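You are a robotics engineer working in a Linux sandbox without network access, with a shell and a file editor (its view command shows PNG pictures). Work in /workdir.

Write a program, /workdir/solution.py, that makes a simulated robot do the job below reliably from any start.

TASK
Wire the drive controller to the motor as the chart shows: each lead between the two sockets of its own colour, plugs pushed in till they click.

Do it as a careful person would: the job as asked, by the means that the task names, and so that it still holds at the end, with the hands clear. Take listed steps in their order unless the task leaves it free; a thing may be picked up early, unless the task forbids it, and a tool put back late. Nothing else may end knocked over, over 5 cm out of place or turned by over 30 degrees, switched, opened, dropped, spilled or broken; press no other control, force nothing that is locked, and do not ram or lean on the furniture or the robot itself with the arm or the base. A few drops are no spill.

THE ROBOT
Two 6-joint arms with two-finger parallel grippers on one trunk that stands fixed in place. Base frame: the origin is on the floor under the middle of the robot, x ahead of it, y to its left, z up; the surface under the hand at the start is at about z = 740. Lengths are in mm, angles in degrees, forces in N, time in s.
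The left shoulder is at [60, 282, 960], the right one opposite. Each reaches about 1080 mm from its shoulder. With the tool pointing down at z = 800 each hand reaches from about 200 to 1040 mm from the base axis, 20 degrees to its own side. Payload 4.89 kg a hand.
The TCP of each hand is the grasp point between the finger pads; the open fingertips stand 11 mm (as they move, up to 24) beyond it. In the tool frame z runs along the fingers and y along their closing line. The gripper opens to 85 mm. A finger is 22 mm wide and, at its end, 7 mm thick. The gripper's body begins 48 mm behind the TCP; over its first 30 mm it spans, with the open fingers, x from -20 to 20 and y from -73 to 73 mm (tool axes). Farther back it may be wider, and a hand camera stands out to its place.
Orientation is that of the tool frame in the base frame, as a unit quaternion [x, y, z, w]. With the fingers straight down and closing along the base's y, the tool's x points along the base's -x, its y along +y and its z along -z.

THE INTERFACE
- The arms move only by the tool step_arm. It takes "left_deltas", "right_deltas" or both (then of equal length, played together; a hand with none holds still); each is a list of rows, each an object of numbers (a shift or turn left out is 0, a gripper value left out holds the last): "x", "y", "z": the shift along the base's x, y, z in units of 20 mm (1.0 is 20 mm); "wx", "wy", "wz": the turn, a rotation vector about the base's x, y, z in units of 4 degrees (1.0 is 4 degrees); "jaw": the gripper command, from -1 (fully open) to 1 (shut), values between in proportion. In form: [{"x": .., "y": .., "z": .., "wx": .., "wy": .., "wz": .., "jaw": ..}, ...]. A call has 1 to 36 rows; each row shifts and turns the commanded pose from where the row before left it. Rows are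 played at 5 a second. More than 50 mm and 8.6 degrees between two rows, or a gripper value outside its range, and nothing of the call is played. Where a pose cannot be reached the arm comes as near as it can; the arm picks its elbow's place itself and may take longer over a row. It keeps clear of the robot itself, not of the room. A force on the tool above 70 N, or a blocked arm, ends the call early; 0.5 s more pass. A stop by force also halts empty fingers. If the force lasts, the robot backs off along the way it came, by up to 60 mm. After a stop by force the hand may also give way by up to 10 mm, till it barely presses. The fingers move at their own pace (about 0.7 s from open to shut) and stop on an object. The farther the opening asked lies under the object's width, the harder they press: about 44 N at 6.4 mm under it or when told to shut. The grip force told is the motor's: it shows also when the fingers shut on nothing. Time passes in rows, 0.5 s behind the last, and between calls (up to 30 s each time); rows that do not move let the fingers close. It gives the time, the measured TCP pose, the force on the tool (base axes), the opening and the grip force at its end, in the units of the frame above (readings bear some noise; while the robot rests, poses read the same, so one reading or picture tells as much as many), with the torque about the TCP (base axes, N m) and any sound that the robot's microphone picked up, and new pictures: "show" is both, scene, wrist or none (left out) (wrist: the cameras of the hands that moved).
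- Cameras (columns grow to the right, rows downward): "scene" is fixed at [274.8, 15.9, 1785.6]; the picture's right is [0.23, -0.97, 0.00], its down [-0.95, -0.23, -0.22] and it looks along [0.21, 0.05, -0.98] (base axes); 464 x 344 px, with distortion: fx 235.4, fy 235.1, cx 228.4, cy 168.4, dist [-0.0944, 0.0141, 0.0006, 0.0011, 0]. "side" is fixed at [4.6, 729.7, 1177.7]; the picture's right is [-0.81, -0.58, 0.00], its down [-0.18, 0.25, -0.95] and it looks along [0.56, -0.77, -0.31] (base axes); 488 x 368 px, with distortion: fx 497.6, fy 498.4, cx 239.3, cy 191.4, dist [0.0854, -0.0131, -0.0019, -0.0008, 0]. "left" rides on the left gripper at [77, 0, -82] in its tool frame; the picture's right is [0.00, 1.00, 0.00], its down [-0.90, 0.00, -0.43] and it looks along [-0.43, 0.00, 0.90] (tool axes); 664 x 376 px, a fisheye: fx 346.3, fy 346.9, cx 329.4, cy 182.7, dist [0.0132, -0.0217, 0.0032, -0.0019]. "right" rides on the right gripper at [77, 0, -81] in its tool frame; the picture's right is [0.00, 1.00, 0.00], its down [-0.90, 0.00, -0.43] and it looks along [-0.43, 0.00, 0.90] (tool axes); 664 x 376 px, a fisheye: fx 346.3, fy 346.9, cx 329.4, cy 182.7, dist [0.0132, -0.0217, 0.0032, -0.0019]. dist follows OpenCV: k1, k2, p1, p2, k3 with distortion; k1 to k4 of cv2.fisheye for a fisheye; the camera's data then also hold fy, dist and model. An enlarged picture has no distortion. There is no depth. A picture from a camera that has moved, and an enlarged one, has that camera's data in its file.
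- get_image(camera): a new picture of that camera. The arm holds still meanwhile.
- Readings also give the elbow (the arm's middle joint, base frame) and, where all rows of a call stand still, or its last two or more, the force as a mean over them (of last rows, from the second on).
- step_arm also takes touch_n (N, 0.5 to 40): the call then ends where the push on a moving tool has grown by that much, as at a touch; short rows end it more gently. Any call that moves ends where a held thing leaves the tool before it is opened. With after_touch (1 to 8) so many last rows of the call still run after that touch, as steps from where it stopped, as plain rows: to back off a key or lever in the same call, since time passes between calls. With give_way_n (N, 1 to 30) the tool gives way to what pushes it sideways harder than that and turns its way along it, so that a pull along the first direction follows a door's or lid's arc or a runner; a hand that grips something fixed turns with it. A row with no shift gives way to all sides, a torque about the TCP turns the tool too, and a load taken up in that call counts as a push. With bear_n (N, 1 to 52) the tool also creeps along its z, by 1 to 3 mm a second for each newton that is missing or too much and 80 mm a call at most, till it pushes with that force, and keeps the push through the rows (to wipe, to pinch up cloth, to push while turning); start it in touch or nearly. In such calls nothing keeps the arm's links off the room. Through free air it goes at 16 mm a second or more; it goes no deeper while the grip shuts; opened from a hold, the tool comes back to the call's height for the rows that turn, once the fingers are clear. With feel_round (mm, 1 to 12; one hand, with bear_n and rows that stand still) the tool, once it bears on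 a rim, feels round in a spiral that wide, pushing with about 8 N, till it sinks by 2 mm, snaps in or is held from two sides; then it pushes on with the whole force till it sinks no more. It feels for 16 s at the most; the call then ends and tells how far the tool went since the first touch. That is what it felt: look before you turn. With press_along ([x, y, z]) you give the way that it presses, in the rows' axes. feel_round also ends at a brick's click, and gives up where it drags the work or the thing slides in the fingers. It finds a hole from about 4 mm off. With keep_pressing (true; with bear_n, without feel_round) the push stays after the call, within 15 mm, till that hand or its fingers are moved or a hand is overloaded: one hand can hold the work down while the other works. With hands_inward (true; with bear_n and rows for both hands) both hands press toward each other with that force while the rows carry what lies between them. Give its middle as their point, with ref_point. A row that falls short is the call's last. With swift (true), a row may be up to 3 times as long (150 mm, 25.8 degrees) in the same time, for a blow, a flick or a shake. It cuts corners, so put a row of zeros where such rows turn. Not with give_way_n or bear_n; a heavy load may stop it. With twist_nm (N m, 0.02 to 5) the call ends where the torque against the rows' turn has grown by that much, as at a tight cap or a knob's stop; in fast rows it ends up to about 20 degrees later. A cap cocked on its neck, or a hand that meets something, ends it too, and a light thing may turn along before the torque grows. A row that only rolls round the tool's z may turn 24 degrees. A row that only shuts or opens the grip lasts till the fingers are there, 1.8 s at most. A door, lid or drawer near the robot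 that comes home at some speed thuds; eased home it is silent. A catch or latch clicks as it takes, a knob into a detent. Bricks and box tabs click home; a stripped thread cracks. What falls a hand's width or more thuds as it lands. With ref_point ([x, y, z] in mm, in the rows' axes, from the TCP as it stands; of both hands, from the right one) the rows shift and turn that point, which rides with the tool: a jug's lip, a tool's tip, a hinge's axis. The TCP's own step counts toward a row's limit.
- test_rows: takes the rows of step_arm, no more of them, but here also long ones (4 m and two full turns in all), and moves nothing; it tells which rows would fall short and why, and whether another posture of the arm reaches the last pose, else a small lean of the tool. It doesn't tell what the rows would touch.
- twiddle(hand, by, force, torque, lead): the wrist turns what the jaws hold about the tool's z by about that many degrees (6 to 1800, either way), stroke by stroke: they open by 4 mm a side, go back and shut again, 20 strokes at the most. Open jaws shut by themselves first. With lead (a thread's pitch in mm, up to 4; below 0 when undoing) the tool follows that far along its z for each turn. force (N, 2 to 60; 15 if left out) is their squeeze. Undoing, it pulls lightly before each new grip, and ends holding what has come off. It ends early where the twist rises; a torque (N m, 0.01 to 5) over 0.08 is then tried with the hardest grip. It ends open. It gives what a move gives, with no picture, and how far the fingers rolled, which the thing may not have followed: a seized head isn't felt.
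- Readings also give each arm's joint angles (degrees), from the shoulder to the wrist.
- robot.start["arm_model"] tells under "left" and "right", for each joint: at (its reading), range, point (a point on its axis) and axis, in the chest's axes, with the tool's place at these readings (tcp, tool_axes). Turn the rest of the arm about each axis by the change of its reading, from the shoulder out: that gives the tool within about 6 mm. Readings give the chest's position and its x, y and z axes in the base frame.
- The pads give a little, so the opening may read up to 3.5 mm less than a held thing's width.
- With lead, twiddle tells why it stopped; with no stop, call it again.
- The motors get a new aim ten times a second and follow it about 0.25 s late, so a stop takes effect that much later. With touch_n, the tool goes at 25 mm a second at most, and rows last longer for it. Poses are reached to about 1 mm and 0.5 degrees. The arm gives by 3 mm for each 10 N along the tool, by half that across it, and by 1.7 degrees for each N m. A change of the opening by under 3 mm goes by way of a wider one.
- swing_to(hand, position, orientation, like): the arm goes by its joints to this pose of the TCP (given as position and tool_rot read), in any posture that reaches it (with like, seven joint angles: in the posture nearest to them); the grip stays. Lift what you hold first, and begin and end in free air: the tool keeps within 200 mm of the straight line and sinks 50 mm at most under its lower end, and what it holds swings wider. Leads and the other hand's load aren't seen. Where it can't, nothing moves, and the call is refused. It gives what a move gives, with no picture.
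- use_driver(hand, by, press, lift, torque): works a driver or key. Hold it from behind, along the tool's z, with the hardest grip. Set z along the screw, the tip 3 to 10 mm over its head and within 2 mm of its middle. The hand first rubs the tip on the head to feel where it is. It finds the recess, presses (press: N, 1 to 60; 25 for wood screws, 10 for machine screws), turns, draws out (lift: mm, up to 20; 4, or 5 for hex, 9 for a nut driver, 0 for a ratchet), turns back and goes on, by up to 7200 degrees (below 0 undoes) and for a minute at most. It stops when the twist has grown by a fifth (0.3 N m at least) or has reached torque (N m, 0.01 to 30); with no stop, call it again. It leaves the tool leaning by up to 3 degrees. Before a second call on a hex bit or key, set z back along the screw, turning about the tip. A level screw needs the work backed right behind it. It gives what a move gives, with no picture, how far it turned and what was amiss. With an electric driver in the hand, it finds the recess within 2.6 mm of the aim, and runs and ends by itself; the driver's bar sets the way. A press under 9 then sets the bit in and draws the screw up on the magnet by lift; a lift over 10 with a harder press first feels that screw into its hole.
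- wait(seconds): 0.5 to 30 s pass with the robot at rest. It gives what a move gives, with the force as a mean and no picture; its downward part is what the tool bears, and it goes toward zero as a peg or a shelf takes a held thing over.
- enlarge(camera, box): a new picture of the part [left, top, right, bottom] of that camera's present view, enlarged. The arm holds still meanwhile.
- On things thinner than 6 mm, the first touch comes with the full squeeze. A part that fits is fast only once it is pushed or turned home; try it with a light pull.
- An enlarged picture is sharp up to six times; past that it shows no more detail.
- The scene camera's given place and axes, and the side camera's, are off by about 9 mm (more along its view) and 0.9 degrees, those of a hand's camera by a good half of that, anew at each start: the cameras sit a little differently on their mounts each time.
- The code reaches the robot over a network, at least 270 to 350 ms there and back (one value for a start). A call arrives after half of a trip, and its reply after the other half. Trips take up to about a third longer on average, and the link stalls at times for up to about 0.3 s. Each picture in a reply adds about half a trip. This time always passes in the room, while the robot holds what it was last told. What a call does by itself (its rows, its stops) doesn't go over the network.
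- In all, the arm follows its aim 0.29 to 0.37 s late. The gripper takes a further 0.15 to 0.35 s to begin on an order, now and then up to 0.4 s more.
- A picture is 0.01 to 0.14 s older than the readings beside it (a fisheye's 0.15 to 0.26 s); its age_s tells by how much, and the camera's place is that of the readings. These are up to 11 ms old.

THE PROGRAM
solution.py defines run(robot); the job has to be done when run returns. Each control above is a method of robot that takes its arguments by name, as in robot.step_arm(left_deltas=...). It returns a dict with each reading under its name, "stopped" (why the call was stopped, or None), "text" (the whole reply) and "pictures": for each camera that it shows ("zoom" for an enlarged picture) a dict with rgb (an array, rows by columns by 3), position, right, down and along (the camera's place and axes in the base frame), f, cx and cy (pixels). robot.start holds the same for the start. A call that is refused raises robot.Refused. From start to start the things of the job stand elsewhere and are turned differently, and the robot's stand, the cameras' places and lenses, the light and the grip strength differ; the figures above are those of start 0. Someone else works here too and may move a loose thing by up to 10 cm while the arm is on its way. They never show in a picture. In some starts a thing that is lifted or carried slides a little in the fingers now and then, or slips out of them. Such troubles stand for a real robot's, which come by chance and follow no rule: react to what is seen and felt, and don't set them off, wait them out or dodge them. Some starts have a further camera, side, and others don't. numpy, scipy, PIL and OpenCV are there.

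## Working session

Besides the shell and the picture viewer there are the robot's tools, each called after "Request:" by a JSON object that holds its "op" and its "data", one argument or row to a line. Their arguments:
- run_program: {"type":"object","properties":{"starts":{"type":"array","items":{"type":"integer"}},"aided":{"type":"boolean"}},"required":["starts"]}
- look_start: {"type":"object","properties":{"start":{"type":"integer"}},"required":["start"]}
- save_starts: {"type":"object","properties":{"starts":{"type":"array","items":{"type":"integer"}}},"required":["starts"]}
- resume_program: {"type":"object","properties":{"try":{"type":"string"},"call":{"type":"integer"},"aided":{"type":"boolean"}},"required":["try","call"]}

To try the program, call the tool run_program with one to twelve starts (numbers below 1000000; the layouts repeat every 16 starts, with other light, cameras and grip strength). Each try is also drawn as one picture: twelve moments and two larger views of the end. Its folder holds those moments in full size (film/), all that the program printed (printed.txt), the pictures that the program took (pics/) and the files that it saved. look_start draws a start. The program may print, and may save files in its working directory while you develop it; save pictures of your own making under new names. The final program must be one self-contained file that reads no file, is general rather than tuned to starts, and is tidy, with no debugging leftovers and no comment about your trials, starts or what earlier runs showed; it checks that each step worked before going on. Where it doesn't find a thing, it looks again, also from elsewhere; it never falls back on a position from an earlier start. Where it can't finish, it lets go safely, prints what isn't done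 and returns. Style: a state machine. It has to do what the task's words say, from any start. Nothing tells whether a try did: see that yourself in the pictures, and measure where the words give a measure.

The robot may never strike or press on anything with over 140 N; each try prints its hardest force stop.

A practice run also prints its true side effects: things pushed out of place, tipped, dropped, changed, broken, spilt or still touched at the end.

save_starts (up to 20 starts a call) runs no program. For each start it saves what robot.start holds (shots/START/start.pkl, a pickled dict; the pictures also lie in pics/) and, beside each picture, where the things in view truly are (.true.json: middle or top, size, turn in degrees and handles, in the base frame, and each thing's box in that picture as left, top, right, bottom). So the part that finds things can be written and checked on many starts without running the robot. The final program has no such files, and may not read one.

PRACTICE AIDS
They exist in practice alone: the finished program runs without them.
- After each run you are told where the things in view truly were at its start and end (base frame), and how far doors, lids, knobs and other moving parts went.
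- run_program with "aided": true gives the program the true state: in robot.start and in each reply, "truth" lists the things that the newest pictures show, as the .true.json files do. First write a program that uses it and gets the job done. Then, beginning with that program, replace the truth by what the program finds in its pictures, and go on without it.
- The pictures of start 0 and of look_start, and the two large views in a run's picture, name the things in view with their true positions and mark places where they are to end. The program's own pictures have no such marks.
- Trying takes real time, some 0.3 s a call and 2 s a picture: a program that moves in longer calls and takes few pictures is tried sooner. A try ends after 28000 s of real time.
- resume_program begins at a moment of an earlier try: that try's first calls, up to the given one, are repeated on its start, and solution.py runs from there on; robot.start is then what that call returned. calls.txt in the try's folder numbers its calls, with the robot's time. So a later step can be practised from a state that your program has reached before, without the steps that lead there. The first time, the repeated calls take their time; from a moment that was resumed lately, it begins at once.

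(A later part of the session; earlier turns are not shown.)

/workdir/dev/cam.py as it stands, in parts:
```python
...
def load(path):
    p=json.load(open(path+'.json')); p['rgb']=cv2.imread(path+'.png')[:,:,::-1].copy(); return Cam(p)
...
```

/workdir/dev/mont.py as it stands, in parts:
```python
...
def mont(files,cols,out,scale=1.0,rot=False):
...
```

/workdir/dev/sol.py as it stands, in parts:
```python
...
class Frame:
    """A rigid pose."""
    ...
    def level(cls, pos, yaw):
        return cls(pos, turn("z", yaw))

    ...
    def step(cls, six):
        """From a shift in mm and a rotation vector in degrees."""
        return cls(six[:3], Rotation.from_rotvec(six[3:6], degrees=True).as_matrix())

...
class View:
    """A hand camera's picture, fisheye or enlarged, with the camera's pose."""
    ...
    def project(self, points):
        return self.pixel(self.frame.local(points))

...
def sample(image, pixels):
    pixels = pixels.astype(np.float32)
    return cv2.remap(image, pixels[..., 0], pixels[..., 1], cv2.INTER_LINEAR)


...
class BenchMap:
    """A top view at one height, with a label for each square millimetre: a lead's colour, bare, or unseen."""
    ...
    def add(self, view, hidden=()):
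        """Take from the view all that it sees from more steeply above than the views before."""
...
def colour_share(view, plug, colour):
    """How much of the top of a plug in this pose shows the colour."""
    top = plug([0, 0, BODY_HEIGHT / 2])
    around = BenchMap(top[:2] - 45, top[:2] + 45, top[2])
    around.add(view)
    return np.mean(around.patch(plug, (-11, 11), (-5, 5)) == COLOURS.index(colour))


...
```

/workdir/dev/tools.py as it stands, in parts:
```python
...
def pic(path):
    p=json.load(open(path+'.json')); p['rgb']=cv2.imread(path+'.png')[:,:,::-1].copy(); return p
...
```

```bash
cd /workdir; sed -n 420,900p dev/part3.py
```

```text
        loose = []
        for hand, colour in self.tries:
            seat = self.panels[hand].seat(colour)
            plug, share = fit_socketed_plug(views[hand], colour, seat)
            trace("seat", hand, colour, (seat.inverse() @ plug).six(), share)
            if share < 0.35:
                self.done.discard((hand, colour))
            elif (hand, colour) not in self.done or not is_home(seat.inverse() @ plug):
                self.done.discard((hand, colour))
                loose.append(Job(hand, colour, plug, Errand.PRESS_HOME))
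        if len(self.done) == len(self.tries) or self.inspections >= MOST_INSPECTIONS:
            return self.finish
        loose = [job for job in loose if self.tries[job.key] < MOST_TRIES]
        if not loose:
            return self.survey
        self.take_on(min(loose, key=lambda job: self.tries[job.key]))
        return self.regrip

    def regrip(self):
        """Come above a plug that hangs in its socket."""
        job = self.job
        job.opening = BODY_WIDTH[job.colour] + 9.0
        self.plan_grasp(back=4.0, depth=6.0)
        self.go_alone(job.grasp.shifted(90 * UP), opening=job.opening)
        self.arms.move({job.hand: [job.grasp.shifted(35 * UP)]}, speed=60, settle=0)
        return self.grasp

    def straighten(self):
        """Bring a plug that hangs in its socket in line with the hole."""
        self.arms.move({self.job.hand: [self.tool_before_socket(-self.depth())]}, speed=10, touch_n=12)
        return self.insert

    def finish(self):
        """Take the hands away and report."""
        if self.panels:
            self.arms.move({hand: [self.parking(hand)] for hand in HANDS})
        for hand, colour in sorted(self.tries.keys() - self.done):
            print(f"Not done: the {colour} plug of the {hand} unit.")

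    # -- moving

    def parking(self, hand):
        x, y, _ = self.panels[hand].frame.pos
        return Frame([x - 150, SIDE[hand] * max(380, SIDE[hand] * y + 110), self.bench_z + 300], hand_down())

    def go_alone(self, pose, opening=FULL_OPENING):
        """Move the job's hand to a pose while the other makes room."""
        hand = self.job.hand
        self.arms.move({h: [pose if h == hand else self.parking(h)] for h in HANDS}, opening={hand: opening})

    def view_units(self, yaw, tilt, roll, distance):
        paths = {hand: [looking_at(panel.frame.pos, distance, panel.frame.rot @ hand_down(yaw, tilt, roll))]
                 for hand, panel in self.panels.items()}
        self.arms.move(paths, opening=dict.fromkeys(HANDS, FULL_OPENING), settle=3, show=True)

    def plan_grasp(self, back, depth):
        """The fingers' middle goes behind the plug's middle by `back`, their tips below it by `depth`."""
        job = self.job
        job.grasp = Frame(job.plug([-back, 0, 0]) + (FINGER_REACH - depth) * UP, hand_down(grip_yaw(job.plug)))

    def at_carry_height(self, tool):
        return tool.at_height(self.bench_z + CARRY_HEIGHT + self.job.in_tool.pos[2])

    def tool_before_socket(self, gap):
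        job = self.job
        plug = self.panels[job.hand].seat(job.colour) @ Frame([-gap - PIN_LENGTH[job.colour], 0, 0])
        return plug @ job.in_tool.inverse()

    def push_on(self, way):
        """Move the plug along the hole, giving way to what pushes it sideways."""
        shift = np.r_[way, (self.socket_force() / STIFFNESS)[1:]]
        self.arms.nudge(self.job.hand, self.panels[self.job.hand].frame.rot @ shift)

    def bear(self, push):
        """Press on the plug in its socket with this force; below zero, pull."""
        self.push_on((self.socket_force()[0] + push) / STIFFNESS[0])

    # -- sensing

    def holds_plug(self):
        return abs(self.arms.opening(self.job.hand) - BODY_WIDTH[self.job.colour]) < 1.5

    def socket_force(self):
        return self.arms.force(self.job.hand) @ self.panels[self.job.hand].frame.rot

    def depth(self):
        """How far the held plug's tip is in its socket."""
        job = self.job
        tip = (self.arms.tool(job.hand) @ job.in_tool)(plug_tip(job.colour))
        return self.panels[job.hand].socket(job.colour).local(tip)[0]

    def empty_map(self, low, high):
        """A map at the height of a lying plug's middle, which ends at the units' faces."""
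        face = max(panel.frame.pos[0] for panel in self.panels.values())
        return BenchMap(low, [min(high[0], face - 4), high[1]], self.bench_z + BODY_HEIGHT / 2)

    def in_the_way(self, hand):
        """What hides the bench from a hand's camera: its fingers and the plugs in the sockets."""
        seated = [self.panels[h].seat(c)(box_corners((-27, 19), (-11, 11), (-10, 10))) for h, c in self.done]
        return [*finger_boxes(self.arms.tool(hand), self.arms.opening(hand)), *seated]

    def map_bench(self, ahead, aside, above):
        rot = hand_down(tilt=-12)
        paths = {hand: [Frame(panel.frame([ahead, SIDE[hand] * aside, above]) - rot @ CAMERA_IN_TOOL, rot)]
                 for hand, panel in self.panels.items()}
        self.arms.move(paths, speed=200, opening=dict.fromkeys(HANDS, FULL_OPENING), show=True)
        left, right = (self.panels[hand].frame.pos for hand in HANDS)
        self.map = self.empty_map([min(left[0], right[0]) - 380, right[1] - 330], [np.inf, left[1] + 330])
        for hand in HANDS:
            self.map.add(self.arms.view(hand), self.in_the_way(hand))
        trace_map(self.map)

    # -- choosing

    def take_on(self, job):
        self.job = job
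        self.tries[job.key] += 1
        trace("JOB", job.hand, job.colour, self.tries[job.key], job.errand.name)

    def possible_jobs(self):
        """The loose plugs on the map, each with the socket that it belongs in."""
        jobs, unsure = [], []
        middle = np.mean([panel.frame.pos[1] for panel in self.panels.values()])
        for colour in COLOURS:
            hands = [hand for hand in HANDS if (hand, colour) not in self.done]
            if not hands:
                continue

            def belief(plug):
                misses = sum(c == colour and np.linalg.norm(at - plug.pose.pos) < 20 for c, at in self.mirages)
                return plug.score - 0.15 * misses

            plugs = sorted(self.map.find_plugs(colour), key=belief, reverse=True)[:len(hands)]
            trace(colour, [(p.pose.pos[:2].round().tolist(), round(p.pose.yaw), round(float(p.score), 2)) for p in plugs])
            if len(plugs) == len(hands) and belief(plugs[-1]) > 0.75:
                plugs.sort(key=lambda plug: -plug.pose.pos[1])
                jobs += [Job(hand, colour, plug.pose) for hand, plug in zip(hands, plugs)]
            elif plugs and belief(plugs[0]) > 0.45:
                nearest = max(hands, key=lambda hand: SIDE[hand] * (plugs[0].pose.pos[1] - middle))
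                unsure.append(Job(nearest, colour, plugs[0].pose))
        return ([job for job in jobs if self.tries[job.key] < MOST_TRIES]
                or [job for job in unsure if self.tries[job.key] < MOST_TRIES])

    def job_cost(self, job, jobs):
        """Low for a plug that lies free and whose cable will not come to lie on other loose plugs."""

        def covers(first, second):
            socket = self.panels[first.hand].socket(first.colour)
            line = np.linspace(socket([-50, 0, 0]), first.plug([-120, 0, 0]), 40)
            nearness = max(0.0, 1.0 - np.linalg.norm((line - second.plug.pos)[:, :2], axis=1).min() / 35.0)
            return nearness * -socket.local(second.plug.pos)[0] / 100.0

        covered = self.map.foreign(job.colour, job.plug, (-26, 16), (-8, 8)).sum() / 40.0
        crowded = self.map.foreign(job.colour, job.plug, (-17, 9), (-21, 21)).sum() / 150.0
        order = sum(covers(job, other) - covers(other, job) for other in jobs if other is not job)
        buried = sum(self.buries(job, other) for other in jobs)
        return covered + crowded + order + 20.0 * buried + 1.5 * self.tries[job.key]

    def buries(self, job, other):
        """Whether the other plug lies so near the job's socket that it could not be gripped afterward."""
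        x, y, _ = self.panels[job.hand].socket(job.colour).local(other.plug.pos)
        return other is not job and x > -72 and abs(y) < 34


def run(robot):
    Wiring(robot).run()
```

```bash
cd /workdir; cat dev/tools.py dev/summ.py dev/job.sh dev/troubles.py dev/mont.py; ls runs; ls runs/011_*19* | head -30
```

```text
import json,cv2,numpy as np,pickle
np.set_printoptions(suppress=True,precision=2,linewidth=170)
def pic(path):
    p=json.load(open(path+'.json')); p['rgb']=cv2.imread(path+'.png')[:,:,::-1].copy(); return p
def draw(S,view,plug,colour,up=1,gamma=.7,usable=None):
    im=(255*(view.rgb/255)**gamma).astype(np.uint8)[:,:,::-1].copy()
    im=cv2.resize(im,None,fx=up,fy=up,interpolation=cv2.INTER_CUBIC)
    pts,n,sc=S.plug_outline(view,plug,colour)
    if usable is not None: pts=pts[usable(view,plug(pts))]
    for p in (view.project(plug(pts))+.5)*up-.5:
        cv2.circle(im,(int(round(p[0]*16)),int(round(p[1]*16))),16,(0,0,255),-1,cv2.LINE_AA,4)
    return im
def zooms(run):
    """call number -> (picture dict with rgb) for all enlarged pictures"""
    import glob
    D=pickle.load(open(f'/workdir/runs/{run}/log.pkl','rb')); fs=sorted(glob.glob(f'/workdir/runs/{run}/pics/*_zoom.png'))
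    idx=[i+1 for i,(n,k,o) in enumerate(D['log']) if n=='enlarge']
    assert len(idx)==len(fs),(len(idx),len(fs))
    return D,{i:f[:-4] for i,f in zip(idx,fs)}
def zview(S,D,Z,i):
    h=D['log'][i-1][1]['camera']; return S.View(pic(Z[i]),S.Frame.step(D['mounts'][h]))
def toolat(S,D,i,h):
    from scipy.spatial.transform import Rotation as R
    while h+'_position' not in D['log'][i-1][2]: i-=1
    o=D['log'][i-1][2]; return S.Frame(o[h+'_position'],R.from_quat(o[h+'_tool_rot']).as_matrix())
import sys,re
for d in sys.argv[1:]:
    L=open(d+'/trace.txt').read().split('\n'); out=[]; cur=None; grips=[]
    normal='aim reach grasp carry measure align insert test let_go rise survey'.split()
    jobs=[]
    for l in L:
        if l.startswith('JOB'): cur=[l.split()[1][0]+l.split()[2][0],[],None]; jobs.append(cur)
        elif l.startswith('== ') and cur:
            cur[1].append(l.split()[1]); cur[2]=cur[2] or l.split()[-1]
        elif l.startswith('grip '): grips.append(float(l.split()[2]))
        elif 'Traceback' in l: out.append('CRASH')
    for n,st,at in jobs:
        while st and st[-1] in('inspect','finish'): st=st[:-1]
        out.append(n if st==normal else n+at+'['+' '.join(s for s in st if s not in('rise','survey'))+']')
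    print(d.split('/')[-1],'grip %.0f'%(sum(grips)/max(len(grips),1)),' '.join(out))
#!/bin/bash
# job.sh run "JOB pattern" : the trace of one job
awk -v p="JOB $2" 'index($0,p)==1{f=1} f{print} f&&/== survey/{exit}' runs/$1/trace.txt | grep -v "^== \(reach\|grasp\|align\|insert\|test\|rise\|survey\|measure\|carry\)" | sed 's/stopped in row.*/STOP/; s/  */ /g' | cut -c1-${3:-150}
import sys,pickle,re,numpy as np
for d in sys.argv[1:]:
    L=pickle.load(open(d+'/log.pkl','rb'))['log']; last={}; ev=[]
    for i,(n,kw,o) in enumerate(L):
        T=[t for t in o.get('truth') or [] if not t['name'].endswith('lead')]
        if i==0:
            for t in T: last.setdefault(t['name'],[]).append(np.array(t['centre']))
        elif i<11:
            for t in T:
                if t['name'] in last and len(last[t['name']])==(2 if 'plug' in t['name'] else 1) and min(np.linalg.norm(p-t['centre']) for p in last[t['name']])>6: ev.append((i+1,t['name'],t['centre'])); last.pop(t['name'])
    held=[]
    for l in open(d+'/trace.txt'):
        if l.startswith('held'):
            v=[float(x) for x in re.findall(r'\[([^\]]*)\]',l)[1].split()]
            if abs(v[0])>2.2 or abs(v[2])>2.8 or abs(v[4])>3.5: held.append([round(v[k],1) for k in (0,2,4)])
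    print(d[5:],ev,held)
import sys,glob
from PIL import Image, ImageDraw
def mont(files,cols,out,scale=1.0,rot=False):
    ims=[Image.open(f).convert('RGB') for f in files]
    if rot: ims=[i.rotate(180) for i in ims]
    ims=[i.resize((int(i.width*scale),int(i.height*scale)),Image.LANCZOS) for i in ims]
    w=max(i.width for i in ims); h=max(i.height for i in ims)
    W=Image.new('RGB',(w*cols,h*((len(ims)+cols-1)//cols)))
    for k,(i,f) in enumerate(zip(ims,files)):
        ImageDraw.Draw(i).text((3,3),f.replace('/pics','').replace('runs/','')[-28:-4],fill=(255,0,255))
        W.paste(i,((k%cols)*w,(k//cols)*h))
    W.save(out)
if __name__=='__main__':
    mont(sys.argv[4:],int(sys.argv[2]),sys.argv[1],float(sys.argv[3]))
002_start1
003_start1
004_start1
005_start1
006_start0
006_start10
006_start11
006_start12
006_start13
006_start14
006_start2
006_start4
006_start5
006_start6
006_start7
006_start9
007_start1
008_start1
009_start1
010_start16
010_start17
010_start22
010_start25
010_start26
010_start29
011_start18
011_start19
011_start20
011_start21
011_start23
011_start24
011_start27
011_start28
011_start30
011_start31
011_start38
011_start45
calls.txt
film
film.png
log.pkl
map01.png
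map02.png
map03.png
map04.png
map05.png
map06.png
map07.png
map08.png
map09.png
map10.png
map11.png
map12.png
map13.png
map14.png
map15.png
map16.png
map17.png
map18.png
map19.png
map20.png
pics
printed.txt
solution.py
trace.txt
```

```bash
cd /workdir; python3 dev/summ.py runs/011_*
```

```text
011_start18 grip 29 ry lg ly rg lb lw rb rw
011_start19 grip 39 rg rb ly lg lb lw ry rw@162[aim reach grasp let_go] rw@173[aim reach grasp let_go] rw ly@210[regrip grasp straighten insert test let_go]
011_start20 grip 34 rb lw ly rw lb lg rg@144[aim reach grasp carry set_down let_go] ry rg
011_start21 grip 44 rw ly lg lb lw ry rg rb
011_start23 grip 30 rb rg lg ly lb lw rw ry
011_start24 grip 43 rg rb ly lb lw lg rw ry
011_start27 grip 45 rb lg ry ly rg@96[aim reach grasp carry measure align insert withdraw measure align insert test let_go] lb lw rw
011_start28 grip 31 rb ry lg lb lw ly rg rw
011_start30 grip 26 lg rg lb rb ly@94[aim reach grasp] lw rw ly@144[aim reach grasp] ry ly
011_start31 grip 21 rb lg lb ry ly rg lw rw@160[aim reach grasp let_go] rw@171[aim reach grasp let_go] rw
011_start38 grip 35 ly rw lb lg lw rb rg ry@162[aim reach grasp] ry@171[aim reach grasp] ry@180[aim reach grasp] ry@189[aim reach grasp tow let_go] ry@201[aim reach grasp] ry
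011_start45 grip 22 lw rw ly ry lg lb rb@137[aim reach grasp carry set_down let_go] rb@151[aim reach grasp carry set_down let_go] rb@165[aim reach grasp carry set_down let_go] rb@179[aim reach] rb@187[aim reach grasp let_go] rb@198[aim reach grasp let_go] rb@209[aim reach grasp carry let_go] rg rb@245[aim reach grasp tow let_go] rb@257[aim reach grasp carry measure align insert test let_go inspect] ry@288[aim reach grasp let_go] ry ly@322[aim reach grasp tow let_go] ly
```

```bash
cd /workdir; dev/job.sh 011_start19 "right white 1"; dev/job.sh 011_start19 "right white 3";  dev/job.sh 011_start30 "left yellow 1"; dev/job.sh 011_start30 "left yellow 2"; dev/job.sh 011_start30 "left yellow 3"; dev/job.sh 011_start38 "right yellow 1"; dev/job.sh 011_start38 "right yellow 2"; ls runs/011_start19/pics | sed -n 1,400p | tr '\n' ' ' | cut -c1-1500
```

```text
JOB right white 1 PLUG_IN
== aim 386.1 @162
aim [ 456.18 -432.58 748.97 0.67 0.84 -3.25] 0.74 TRUE [457.0, -432.0, 748.0] -3.0 90
plan PLUG_IN 4 27.15 True [ -4 -12]
reach [ 1.21 1.05 12.73] [ 0.2 -0.7 -0.1] TRUE [457.0, -432.0, 748.0] -3.0 90
down [-0.49 -0.75 -0.87] [ 0.4 -1. 0.2]
grip 17.9 39.0 bare 0.46 TRUE [457.0, -433.0, 748.0] -3.0 90
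== let_go 404.5 @170
JOB right white 3 PLUG_IN
== aim 437.9 @184
aim [ 455.6 -433.19 746.51 -0.82 2.29 -3.74] 0.82 TRUE [457.0, -433.0, 748.0] -3.0 90
plan PLUG_IN 4 27.19 True [-4 -4]
reach [ 0.29 -0.77 12.88] [-0.4 0.5 1.2] TRUE [457.0, -433.0, 748.0] -3.0 90
down [0.49 0.73 0.68] [ 0. -1.5 0.3]
grip 18.1 38.5 bare 0.46 TRUE [457.0, -432.0, 748.0] -3.0 90
carry [-0.19 0.17 -0.21] 18.1 TRUE [465.0, -385.0, 801.0] 0.0 90
held [-3.75 0. 22.16] [-0.52 -0.94 0.3 0.09 0.44 0.07] 1.0 [ 464.01 -385.87 801.84 -0.01 0.2 -0.71] TRUE [465.0, -385.0, 801.0] 0.0 90
error [-0.39 -0.59 -0.02]
error [-0.39 -0.59 -0.02]
error [ 0.22 0.16 -0.11]
push depth 3.1 [-3.73 1.09 2.7 ] TRUE [542.0, -385.0, 780.0] 0.0 91
 call 199 step_arm snap 
push depth 11.63 [-9.4 2.53 1.94] snap TRUE [550.0, -385.0, 780.0] 0.0 90
home 12.04 [-13.57 1.38 3.58] TRUE [551.0, -385.0, 780.0] 0.0 90
pull 12.0 [ 3.87 0.44 -3.55] snap TRUE [551.0, -385.0, 780.0] 0.0 91
rest 12.02 [-1.72 1.63 0.03] TRUE [551.0, -385.0, 780.0] 0.0 90
== let_go 479.7 @202
JOB left yellow 1 PLUG_IN
== aim 232.4 @94
aim [530.22 -5.44 749.13 0.37 0.66 -39.25] 0.99 TRUE [530.0, -6.0, 748.0] -39.0 90
plan PLUG_IN 4 25.03 False [-4 0]
reach [ 0.78 -0.29 15.87] [ 0.5 -0.8 -0.1] TRUE [530.0, -6.0, 748.0] -39.0 90
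 call 101 step_arm STOP
down [ 0.18 -0.09 15.57] [-0.6 0.1 0. ]
JOB left yellow 2 PLUG_IN
== aim 347.8 @144
aim [530.36 -5.5 748.96 0.41 0.69 -39.24] 1.0 TRUE [530.0, -6.0, 748.0] -39.0 90
plan PLUG_IN 4 25.03 False [-4 0]
reach [ 0.54 -0.73 15.64] [ 0.8 -0.1 0.1] TRUE [530.0, -6.0, 748.0] -39.0 90
 call 151 step_arm STOP
down [ 0.14 -0.63 14.94] [-1.3 0.6 0.5]
JOB left yellow 3 PLUG_IN
== aim 417.0 @174
aim [508.9 -36.38 748.89 0.19 0.36 8.14] 0.98 TRUE [509.0, -37.0, 748.0] 9.0 90
plan PLUG_IN 4 25.05 False [-4 0]
reach [-1.04 0.35 16.01] [1.1 0. 0.2] TRUE [509.0, -37.0, 748.0] 9.0 90
down [ 0.46 0.25 -0.29] [0.2 0.2 0. ]
grip 15.9 26.1 bare 1.0 TRUE [509.0, -36.0, 748.0] 8.0 90
carry [ 0.56 -0.48 -0.27] 15.9 TRUE [467.0, 5.0, 801.0] -1.0 90
held [-3.59 0. 17.7 ] [ 0.4 -0.19 0.1 0.01 -0.35 -0.3 ] 0.98 [467.05 4.37 801.49 0.22 -0.45 -0.99] TRUE [467.0, 5.0, 801.0] -1.0 90
error [ 0.37 0.5 -0.33]
error [ 0.37 0.49 -0.42]
error [ 0.2 -0.17 -0.49]
push depth 3.42 [-2.54 1.49 2.45] TRUE [541.0, 5.0, 780.0] 0.0 90
push depth 8.82 [-9.81 2.17 3.01] TRUE [546.0, 5.0, 780.0] 0.0 90
 call 190 step_arm snap 
push depth 11.22 [-10.69 1.72 3.32] snap TRUE [549.0, 5.0, 780.0] 0.0 90
home 11.18 [-13.19 -1.41 3.12] TRUE [549.0, 5.0, 780.0] 0.0 90
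pull 11.19 [-0.14 -0.54 -2.84] snap TRUE [549.0, 5.0, 780.0] 0.0 90
pull 11.09 [ 5.37 0.26 -2.59] snap TRUE [549.0, 5.0, 780.0] 0.0 91
rest 11.12 [-2.58 1.24 0.5 ] TRUE [549.0, 5.0, 780.0] 0.0 90
== let_go 462.6 @194
JOB right yellow 1 PLUG_IN
== aim 408.0 @162
aim [ 420.37 -197.58 749.22 -0.06 2.12 -26.86] 0.87 TRUE [420.0, -197.0, 749.0] -27.0 87
plan PLUG_IN 4 25.11 True [ 0 -10]
reach [-0.6 -0.52 12.78] [ 1.2 -1.4 0.4] TRUE [420.0, -194.0, 749.0] -26.0 88
 call 169 step_arm STOP
down [ 0.4 -0.12 9.28] [-0.5 -0.5 1.9]
JOB right yellow 2 PLUG_IN
== aim 428.8 @171
aim [ 423.7 -187.94 749.71 -0.55 1.97 -19.75] 0.8 TRUE [423.0, -188.0, 749.0] -20.0 86
plan PLUG_IN 4 25.19 True [ 0 -16]
reach [-0.24 -0.02 13.59] [ 0.2 -0.6 0.3] TRUE [424.0, -183.0, 749.0] -18.0 87
 call 178 step_arm STOP
down [ 0.26 -0.22 8.69] [ 0.3 -1.2 0.7]
000_left.json 000_left.png 000_right.json 000_right.png 000_scene.json 000_scene.png 000_side.json 000_side.png 001_left.json 001_left.png 001_right.json 001_right.png 002_left.json 002_left.png 002_right.json 002_right.png 004_left.json 004_left.png 004_right.json 004_right.png 005_left.json 005_left.png 005_right.json 005_right.png 006_left.json 006_left.png 006_right.json 006_right.png 008_left.json 008_left.png 008_right.json 008_right.png 009_left.json 009_left.png 009_right.json 009_right.png 011_left.json 011_left.png 011_right.json 011_right.png 012_left.json 012_left.png 012_right.json 012_right.png 016_right.json 016_right.png 017_zoom.json 017_zoom.png 023_right.json 023_right.png 025_right.json 025_right.png 027_zoom.json 027_zoom.png 028_right.json 028_right.png 030_right.json 030_right.png 041_left.json 041_left.png 041_right.json 041_right.png 045_right.json 045_right.png 046_zoom.json 046_zoom.png 052_right.json 052_right.png 053_right.json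 053_right.png 055_zoom.json 055_zoom.png 056_right.json 056_right.png 057_right.json 057_right.png 059_right.json 059_right.png 060_right.json 060_right.png 071_left.json 071_left.png 071_right.json 071_right.png 074_left.json 074_left.png 075_zoom.json 075_zoom.png 081_left.json 081_left.png 082_left.json 082_left.png 083_zoom.json 083_zoom.png 085_left.json 085_left.png 086_left.json 086_left.png 098_left.json 098_left.png 098_right.json 098_right.png 101_left.json 101_left.png 102_zoom.json 102_zoom.png 108_left.json 108
```

```bash
cd /workdir; python3 - <<'E'
import pickle
for run,lo,hi in (('011_start30',94,101),('011_start38',162,169)):
    L=pickle.load(open(f'runs/{run}/log.pkl','rb'))['log']
    for i in range(lo,hi):
        n,kw,o=L[i]
        h='left' if 'start30' in run else 'right'
        rows=kw.get(h+'_deltas')
        print(i+1,n,{k:v for k,v in kw.items() if 'deltas' not in k}, len(rows) if rows else '', o.get(h+'_position'),o.get(h+'_ft_force'),o.get(h+'_mean force'),o.get(h+'_gripper_width'),o.get('stopped'))
    print()
E
```

```text
95 step_arm {} 9 [570.7, -37.9, 874.2] [-0.5, -0.9, -0.1] [0.64, -0.12, -0.28] 84.9 None
96 get_image {'camera': 'left'}  None None None None None
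97 enlarge {'camera': 'left', 'box': [270, 57, 390, 177]}  None None None None None
98 step_arm {} 6 [527.5, -4.0, 839.9] [-0.2, 0.6, 0.2] [-0.36, 0.08, -0.17] 0.2 None
99 step_arm {'touch_n': 4} 13 [527.9, -3.2, 783.0] [0.5, -0.8, -0.1] None 0.2 None
100 step_arm {} 1 [527.3, -3.3, 782.9] [-3.3, -1.1, 0.0] [-1.66, -0.25, 0.09] 24.5 None
101 step_arm {'touch_n': 4} 5 [527.3, -3.0, 782.7] [-0.6, 0.1, 0.0] None 24.8 stopped in row 2 (left hand): the force on the tool changed by as much as was asked; the commanded pose now lies on the row's line, as far along as the tool got

163 step_arm {} 12 [472.4, -221.1, 872.6] [0.6, 0.9, 0.9] [0.35, 0.25, -0.18] 84.8 None
164 get_image {'camera': 'right'}  None None None None None
165 enlarge {'camera': 'right', 'box': [280, 52, 398, 170]}  None None None None None
166 step_arm {} 6 [415.4, -206.6, 839.7] [0.1, -0.1, -0.6] [-0.02, 0.07, -0.18] 0.0 None
167 step_arm {'touch_n': 4} 15 [416.2, -196.3, 783.5] [1.2, -1.4, 0.4] None 0.0 None
168 step_arm {} 1 [416.6, -196.2, 783.5] [-0.7, 0.0, -0.9] [-0.61, -0.45, 0.19] 24.7 None
169 step_arm {'touch_n': 4} 4 [417.2, -195.9, 780.0] [-0.5, -0.5, 1.9] None 24.7 stopped in row 3 (right hand): the force on the tool changed by as much as was asked; the commanded pose now lies on the row's line, as far along as the tool got
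```

```bash
cd /workdir; python3 - <<'E'
import pickle,json,glob
L=pickle.load(open('runs/011_start30/log.pkl','rb'))['log']
for t in L[0][2]['truth']: print(t)
E
ls shots | head -30; python3 dev/mont.py /tmp/m.png 2 1.0 runs/011_start19/pics/000_scene.png runs/011_start30/pics/000_scene.png runs/011_start30/film/$(ls runs/011_start30/film | sed -n 4p) runs/011_start38/film/$(ls runs/011_start38/film | sed -n 9p); ls runs/011_start30/film
```

```text
{'name': 'yellow lead', 'centre': [365.0, -63.0, 746.0], 'corners': [[327.0, -135.0, 747.0], [376.0, -170.0, 750.0], [456.0, 2.0, 748.0], [391.0, 11.0, 743.0]], 'top_z': 750.0}
{'name': 'yellow plug', 'centre': [479.0, -6.0, 748.0], 'size': [16.0, 16.0, 52.0], 'yaw': -110.0, 'tilt': 90, 'foot_top_z': [740.0, 756.0]}
{'name': 'yellow plug', 'centre': [398.0, -179.0, 749.0], 'size': [16.0, 16.0, 52.0], 'yaw': -112.0, 'tilt': 87, 'foot_top_z': [740.0, 758.0]}
{'name': 'green lead', 'centre': [372.0, -113.0, 743.0], 'corners': [[351.0, 19.0, 742.0], [368.0, -247.0, 742.0], [466.0, -251.0, 748.0], [447.0, 36.0, 748.0]], 'top_z': 748.0}
{'name': 'green plug', 'centre': [471.0, 37.0, 748.0], 'size': [16.0, 16.0, 52.0], 'yaw': -86.0, 'tilt': 90, 'foot_top_z': [740.0, 756.0]}
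{'name': 'green plug', 'centre': [490.0, -250.0, 748.0], 'size': [16.0, 16.0, 52.0], 'yaw': -87.0, 'tilt': 90, 'foot_top_z': [740.0, 756.0]}
{'name': 'blue lead', 'centre': [317.0, -120.0, 743.0], 'corners': [[265.0, 44.0, 742.0], [316.0, -296.0, 742.0], [456.0, -298.0, 748.0], [403.0, 89.0, 748.0]], 'top_z': 748.0}
{'name': 'blue plug', 'centre': [426.0, 92.0, 748.0], 'size': [16.0, 16.0, 52.0], 'yaw': -82.0, 'tilt': 90, 'foot_top_z': [740.0, 756.0]}
{'name': 'blue plug', 'centre': [480.0, -294.0, 748.0], 'size': [16.0, 16.0, 52.0], 'yaw': -82.0, 'tilt': 90, 'foot_top_z': [740.0, 756.0]}
{'name': 'white lead', 'centre': [280.0, -71.0, 741.0], 'corners': [[221.0, -293.0, 741.0], [386.0, -334.0, 748.0], [456.0, 151.0, 748.0], [286.0, 158.0, 742.0]], 'top_z': 748.0}
{'name': 'white plug', 'centre': [481.0, 148.0, 748.0], 'size': [18.0, 16.0, 55.0], 'yaw': -98.0, 'tilt': 90, 'foot_top_z': [740.0, 756.0]}
{'name': 'white plug', 'centre': [412.0, -338.0, 748.0], 'size': [18.0, 16.0, 55.0], 'yaw': -98.0, 'tilt': 90, 'foot_top_z': [740.0, 756.0]}
0
1
10
11
12
13
14
15
2
3
4
5
6
7
8
9
00_0s.png
01_35s.png
02_54s.png
03_83s.png
04_113s.png
05_137s.png
06_174s.png
07_213s.png
08_273s.png
09_343s.png
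10_402s.png
11_480s.png
```

View /workdir/runs/011_start30/film.png

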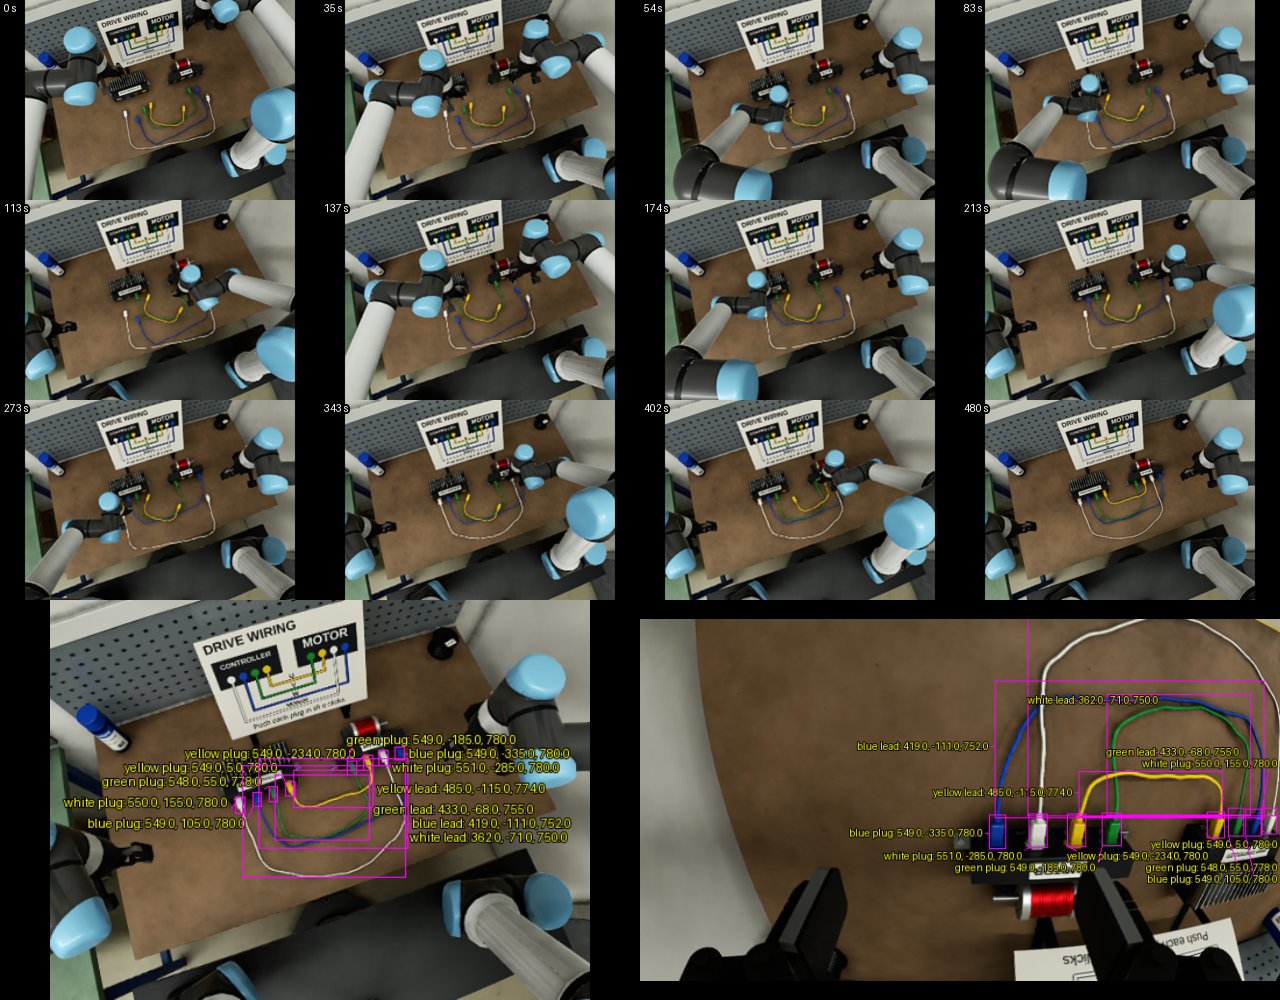

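```bash
cd /workdir/dev; cat >> tools.py <<'E'
def wides(run):
    """call number -> {hand: file} for the plain wrist pictures"""
    import glob
    D=pickle.load(open(f'/workdir/runs/{run}/log.pkl','rb')); out={}
    for h in ('left','right'):
        fs=sorted(glob.glob(f'/workdir/runs/{run}/pics/*_{h}.png'))[1:]
        idx=[i+1 for i,(n,k,o) in enumerate(D['log']) if h in o.get('pictures',{})]
        assert len(idx)==len(fs),(len(idx),len(fs))
        for i,f in zip(idx,fs): out.setdefault(i,{})[h]=f[:-4]
    return D,out
def wview(S,D,W,i,h): return S.View(pic(W[i][h]),S.Frame.step(D['mounts'][h]))
PAL=np.array([[0,220,255],[0,170,0],[255,60,0],[255,255,255],[60,60,60],[0,0,0]],np.uint8)
E
python3 - <<'E'
from tools import *
import sol as S
ims=[]
for run,i in (('011_start19',170),('011_start31',168)):
    D,W=wides(run); v=wview(S,D,W,i,'right')
    T=[t for t in D['log'][i-1][2]['truth'] if t['name']=='white plug']; t=min(T,key=lambda t:t['centre'][1])
    plug=S.Frame.level(t['centre'],t['yaw']+90)
    top=plug([0,0,8]); M=S.BenchMap(top[:2]-45,top[:2]+45,top[2]); M.add(v)
    print(S.colour_share(v,plug,'white'))
    rgb=S.sample(v.rgb,v.project(M.points))
    a=cv2.resize(np.hstack([rgb[::-1,::-1,::-1].astype(np.uint8),PAL[M.labels][::-1,::-1]]),None,fx=376/90,fy=376/90,interpolation=0)
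    ims.append(np.hstack([v.rgb[:,:,::-1].astype(np.uint8),a]))
cv2.imwrite('/tmp/m.png',np.vstack(ims))
E
```

```text
0.45
0.5318181818181819
```

View /tmp/m.png

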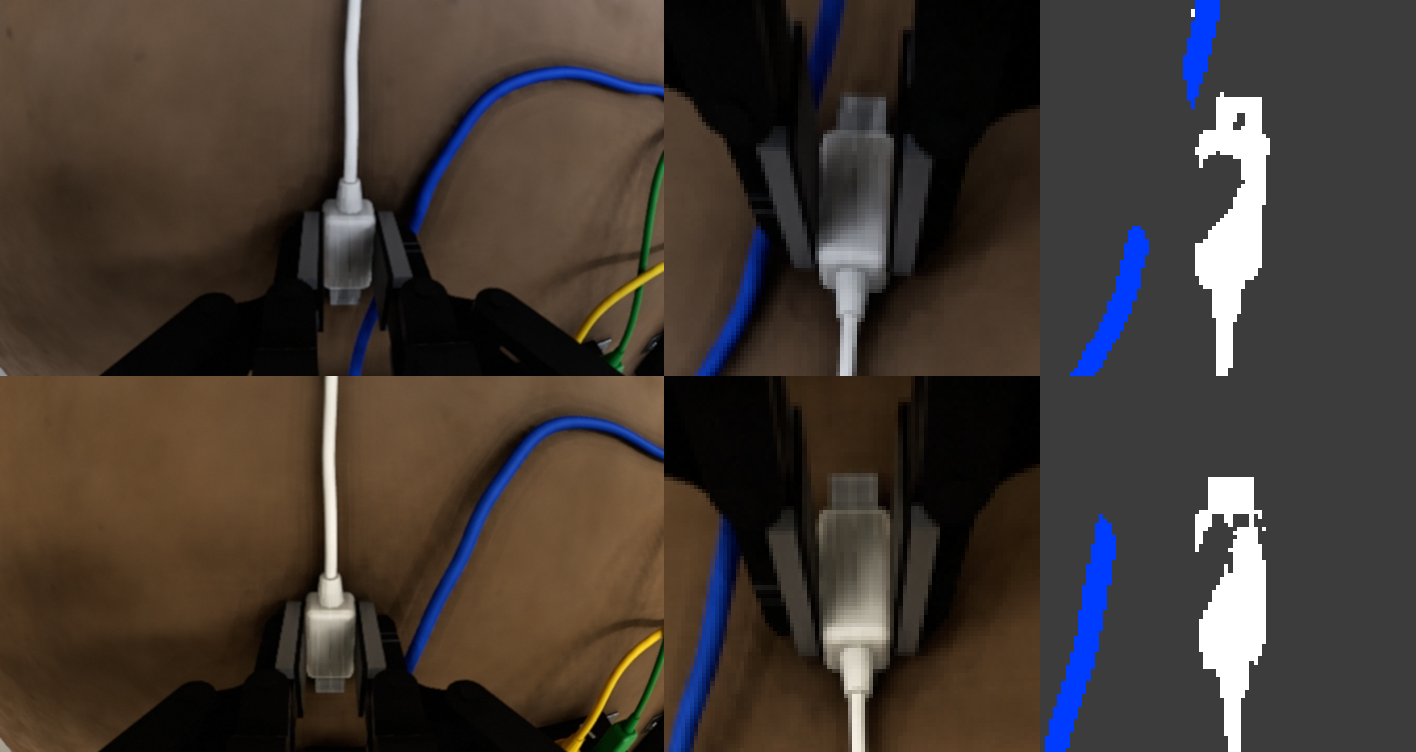

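```bash
cd /workdir; grep -h "^carry" runs/01[01]_*/trace.txt | python3 -c "
import sys,re,numpy as np
v=[np.linalg.norm([float(x) for x in re.findall(r'\[([^\]]*)\]',l)[0].split()]) for l in sys.stdin]
print(len(v),np.sort(np.round(v,1))[-30:])"; dev/job.sh 011_start20 "right green 1"; dev/job.sh 011_start27 "right green 1" | head -12; cd dev; python3 - <<'E'
from tools import *
import mont
D,W=wides('011_start20'); f=[]
for i in sorted(W):
    if 143<=i<=158 and 'right' in W[i]: f.append(W[i]['right']+'.png'); print(i,D['log'][i-1][2].get('stopped'))
f=f[:4]
D,W=wides('011_start27')
g=[W[i]['right']+'.png' for i in sorted(W) if 96<=i<=106 and 'right' in W[i]]
mont.mont(f+[g[0],g[3]],2,'/tmp/m.png',1.0,rot=True)
E
```

```text
150 [0.5 0.5 0.5 0.5 0.6 0.6 0.6 0.7 0.7 0.7 0.7 0.7 0.7 0.7 0.7 0.7 0.7 0.7
 0.8 0.8 0.8 0.8 0.9 1.  1.1 1.6 2.9 5.3 5.8 7.5]
JOB right green 1 MOVE_ASIDE
== aim 366.7 @144
aim [ 566.81 -138.1 745.15 0.19 -1.03 3.71] 0.92 TRUE [567.0, -138.0, 748.0] 4.0 90
plan MOVE_ASIDE 4 25.03 False [-4 0]
reach [ 0.88 1.36 15.83] [-0.1 -0.2 0.4] TRUE [567.0, -138.0, 748.0] 4.0 90
down [0.48 0.16 0.63] [-0.6 -0.5 -0.8]
grip 16.1 34.2 bare 1.0 TRUE [567.0, -138.0, 748.0] 4.0 90
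carry [-0.19 0.29 -0.05] 16.1 TRUE [567.0, -138.0, 801.0] 4.0 90
== set_down 387.2 @153
 call 155 step_arm STOP
== let_go 394.3 @155
JOB right green 1 PLUG_IN
== aim 235.1 @96
aim [ 516.91 -196.34 748.22 -0.22 0.52 14.35] 0.89 TRUE [516.0, -197.0, 748.0] 15.0 90
plan PLUG_IN 4 25.03 False [-4 0]
reach [ 0.36 0.73 16.28] [0.6 0.1 0.6] TRUE [516.0, -197.0, 748.0] 15.0 90
down [-0.04 0.73 0.18] [-1.3 -0.2 3.1]
grip 15.9 44.6 bare 1.0 TRUE [516.0, -196.0, 748.0] 15.0 90
carry [ 6.78 2.06 -2.31] 15.9 TRUE [468.0, -185.0, 802.0] 0.0 94
held [-3.74 0. 18.39] [-2.63 0.71 3.85 0. 6.19 -0.11] 0.83 [ 466.3 -184.09 806.27 0.14 5.99 -0.23] TRUE [468.0, -185.0, 802.0] 0.0 94
error [2.24 0.23 1.11]
error [ 0.74 -0.52 0.12]
error [ 0.75 -0.41 0.13]
144 None
146 None
152 None
153 None
158 None
```

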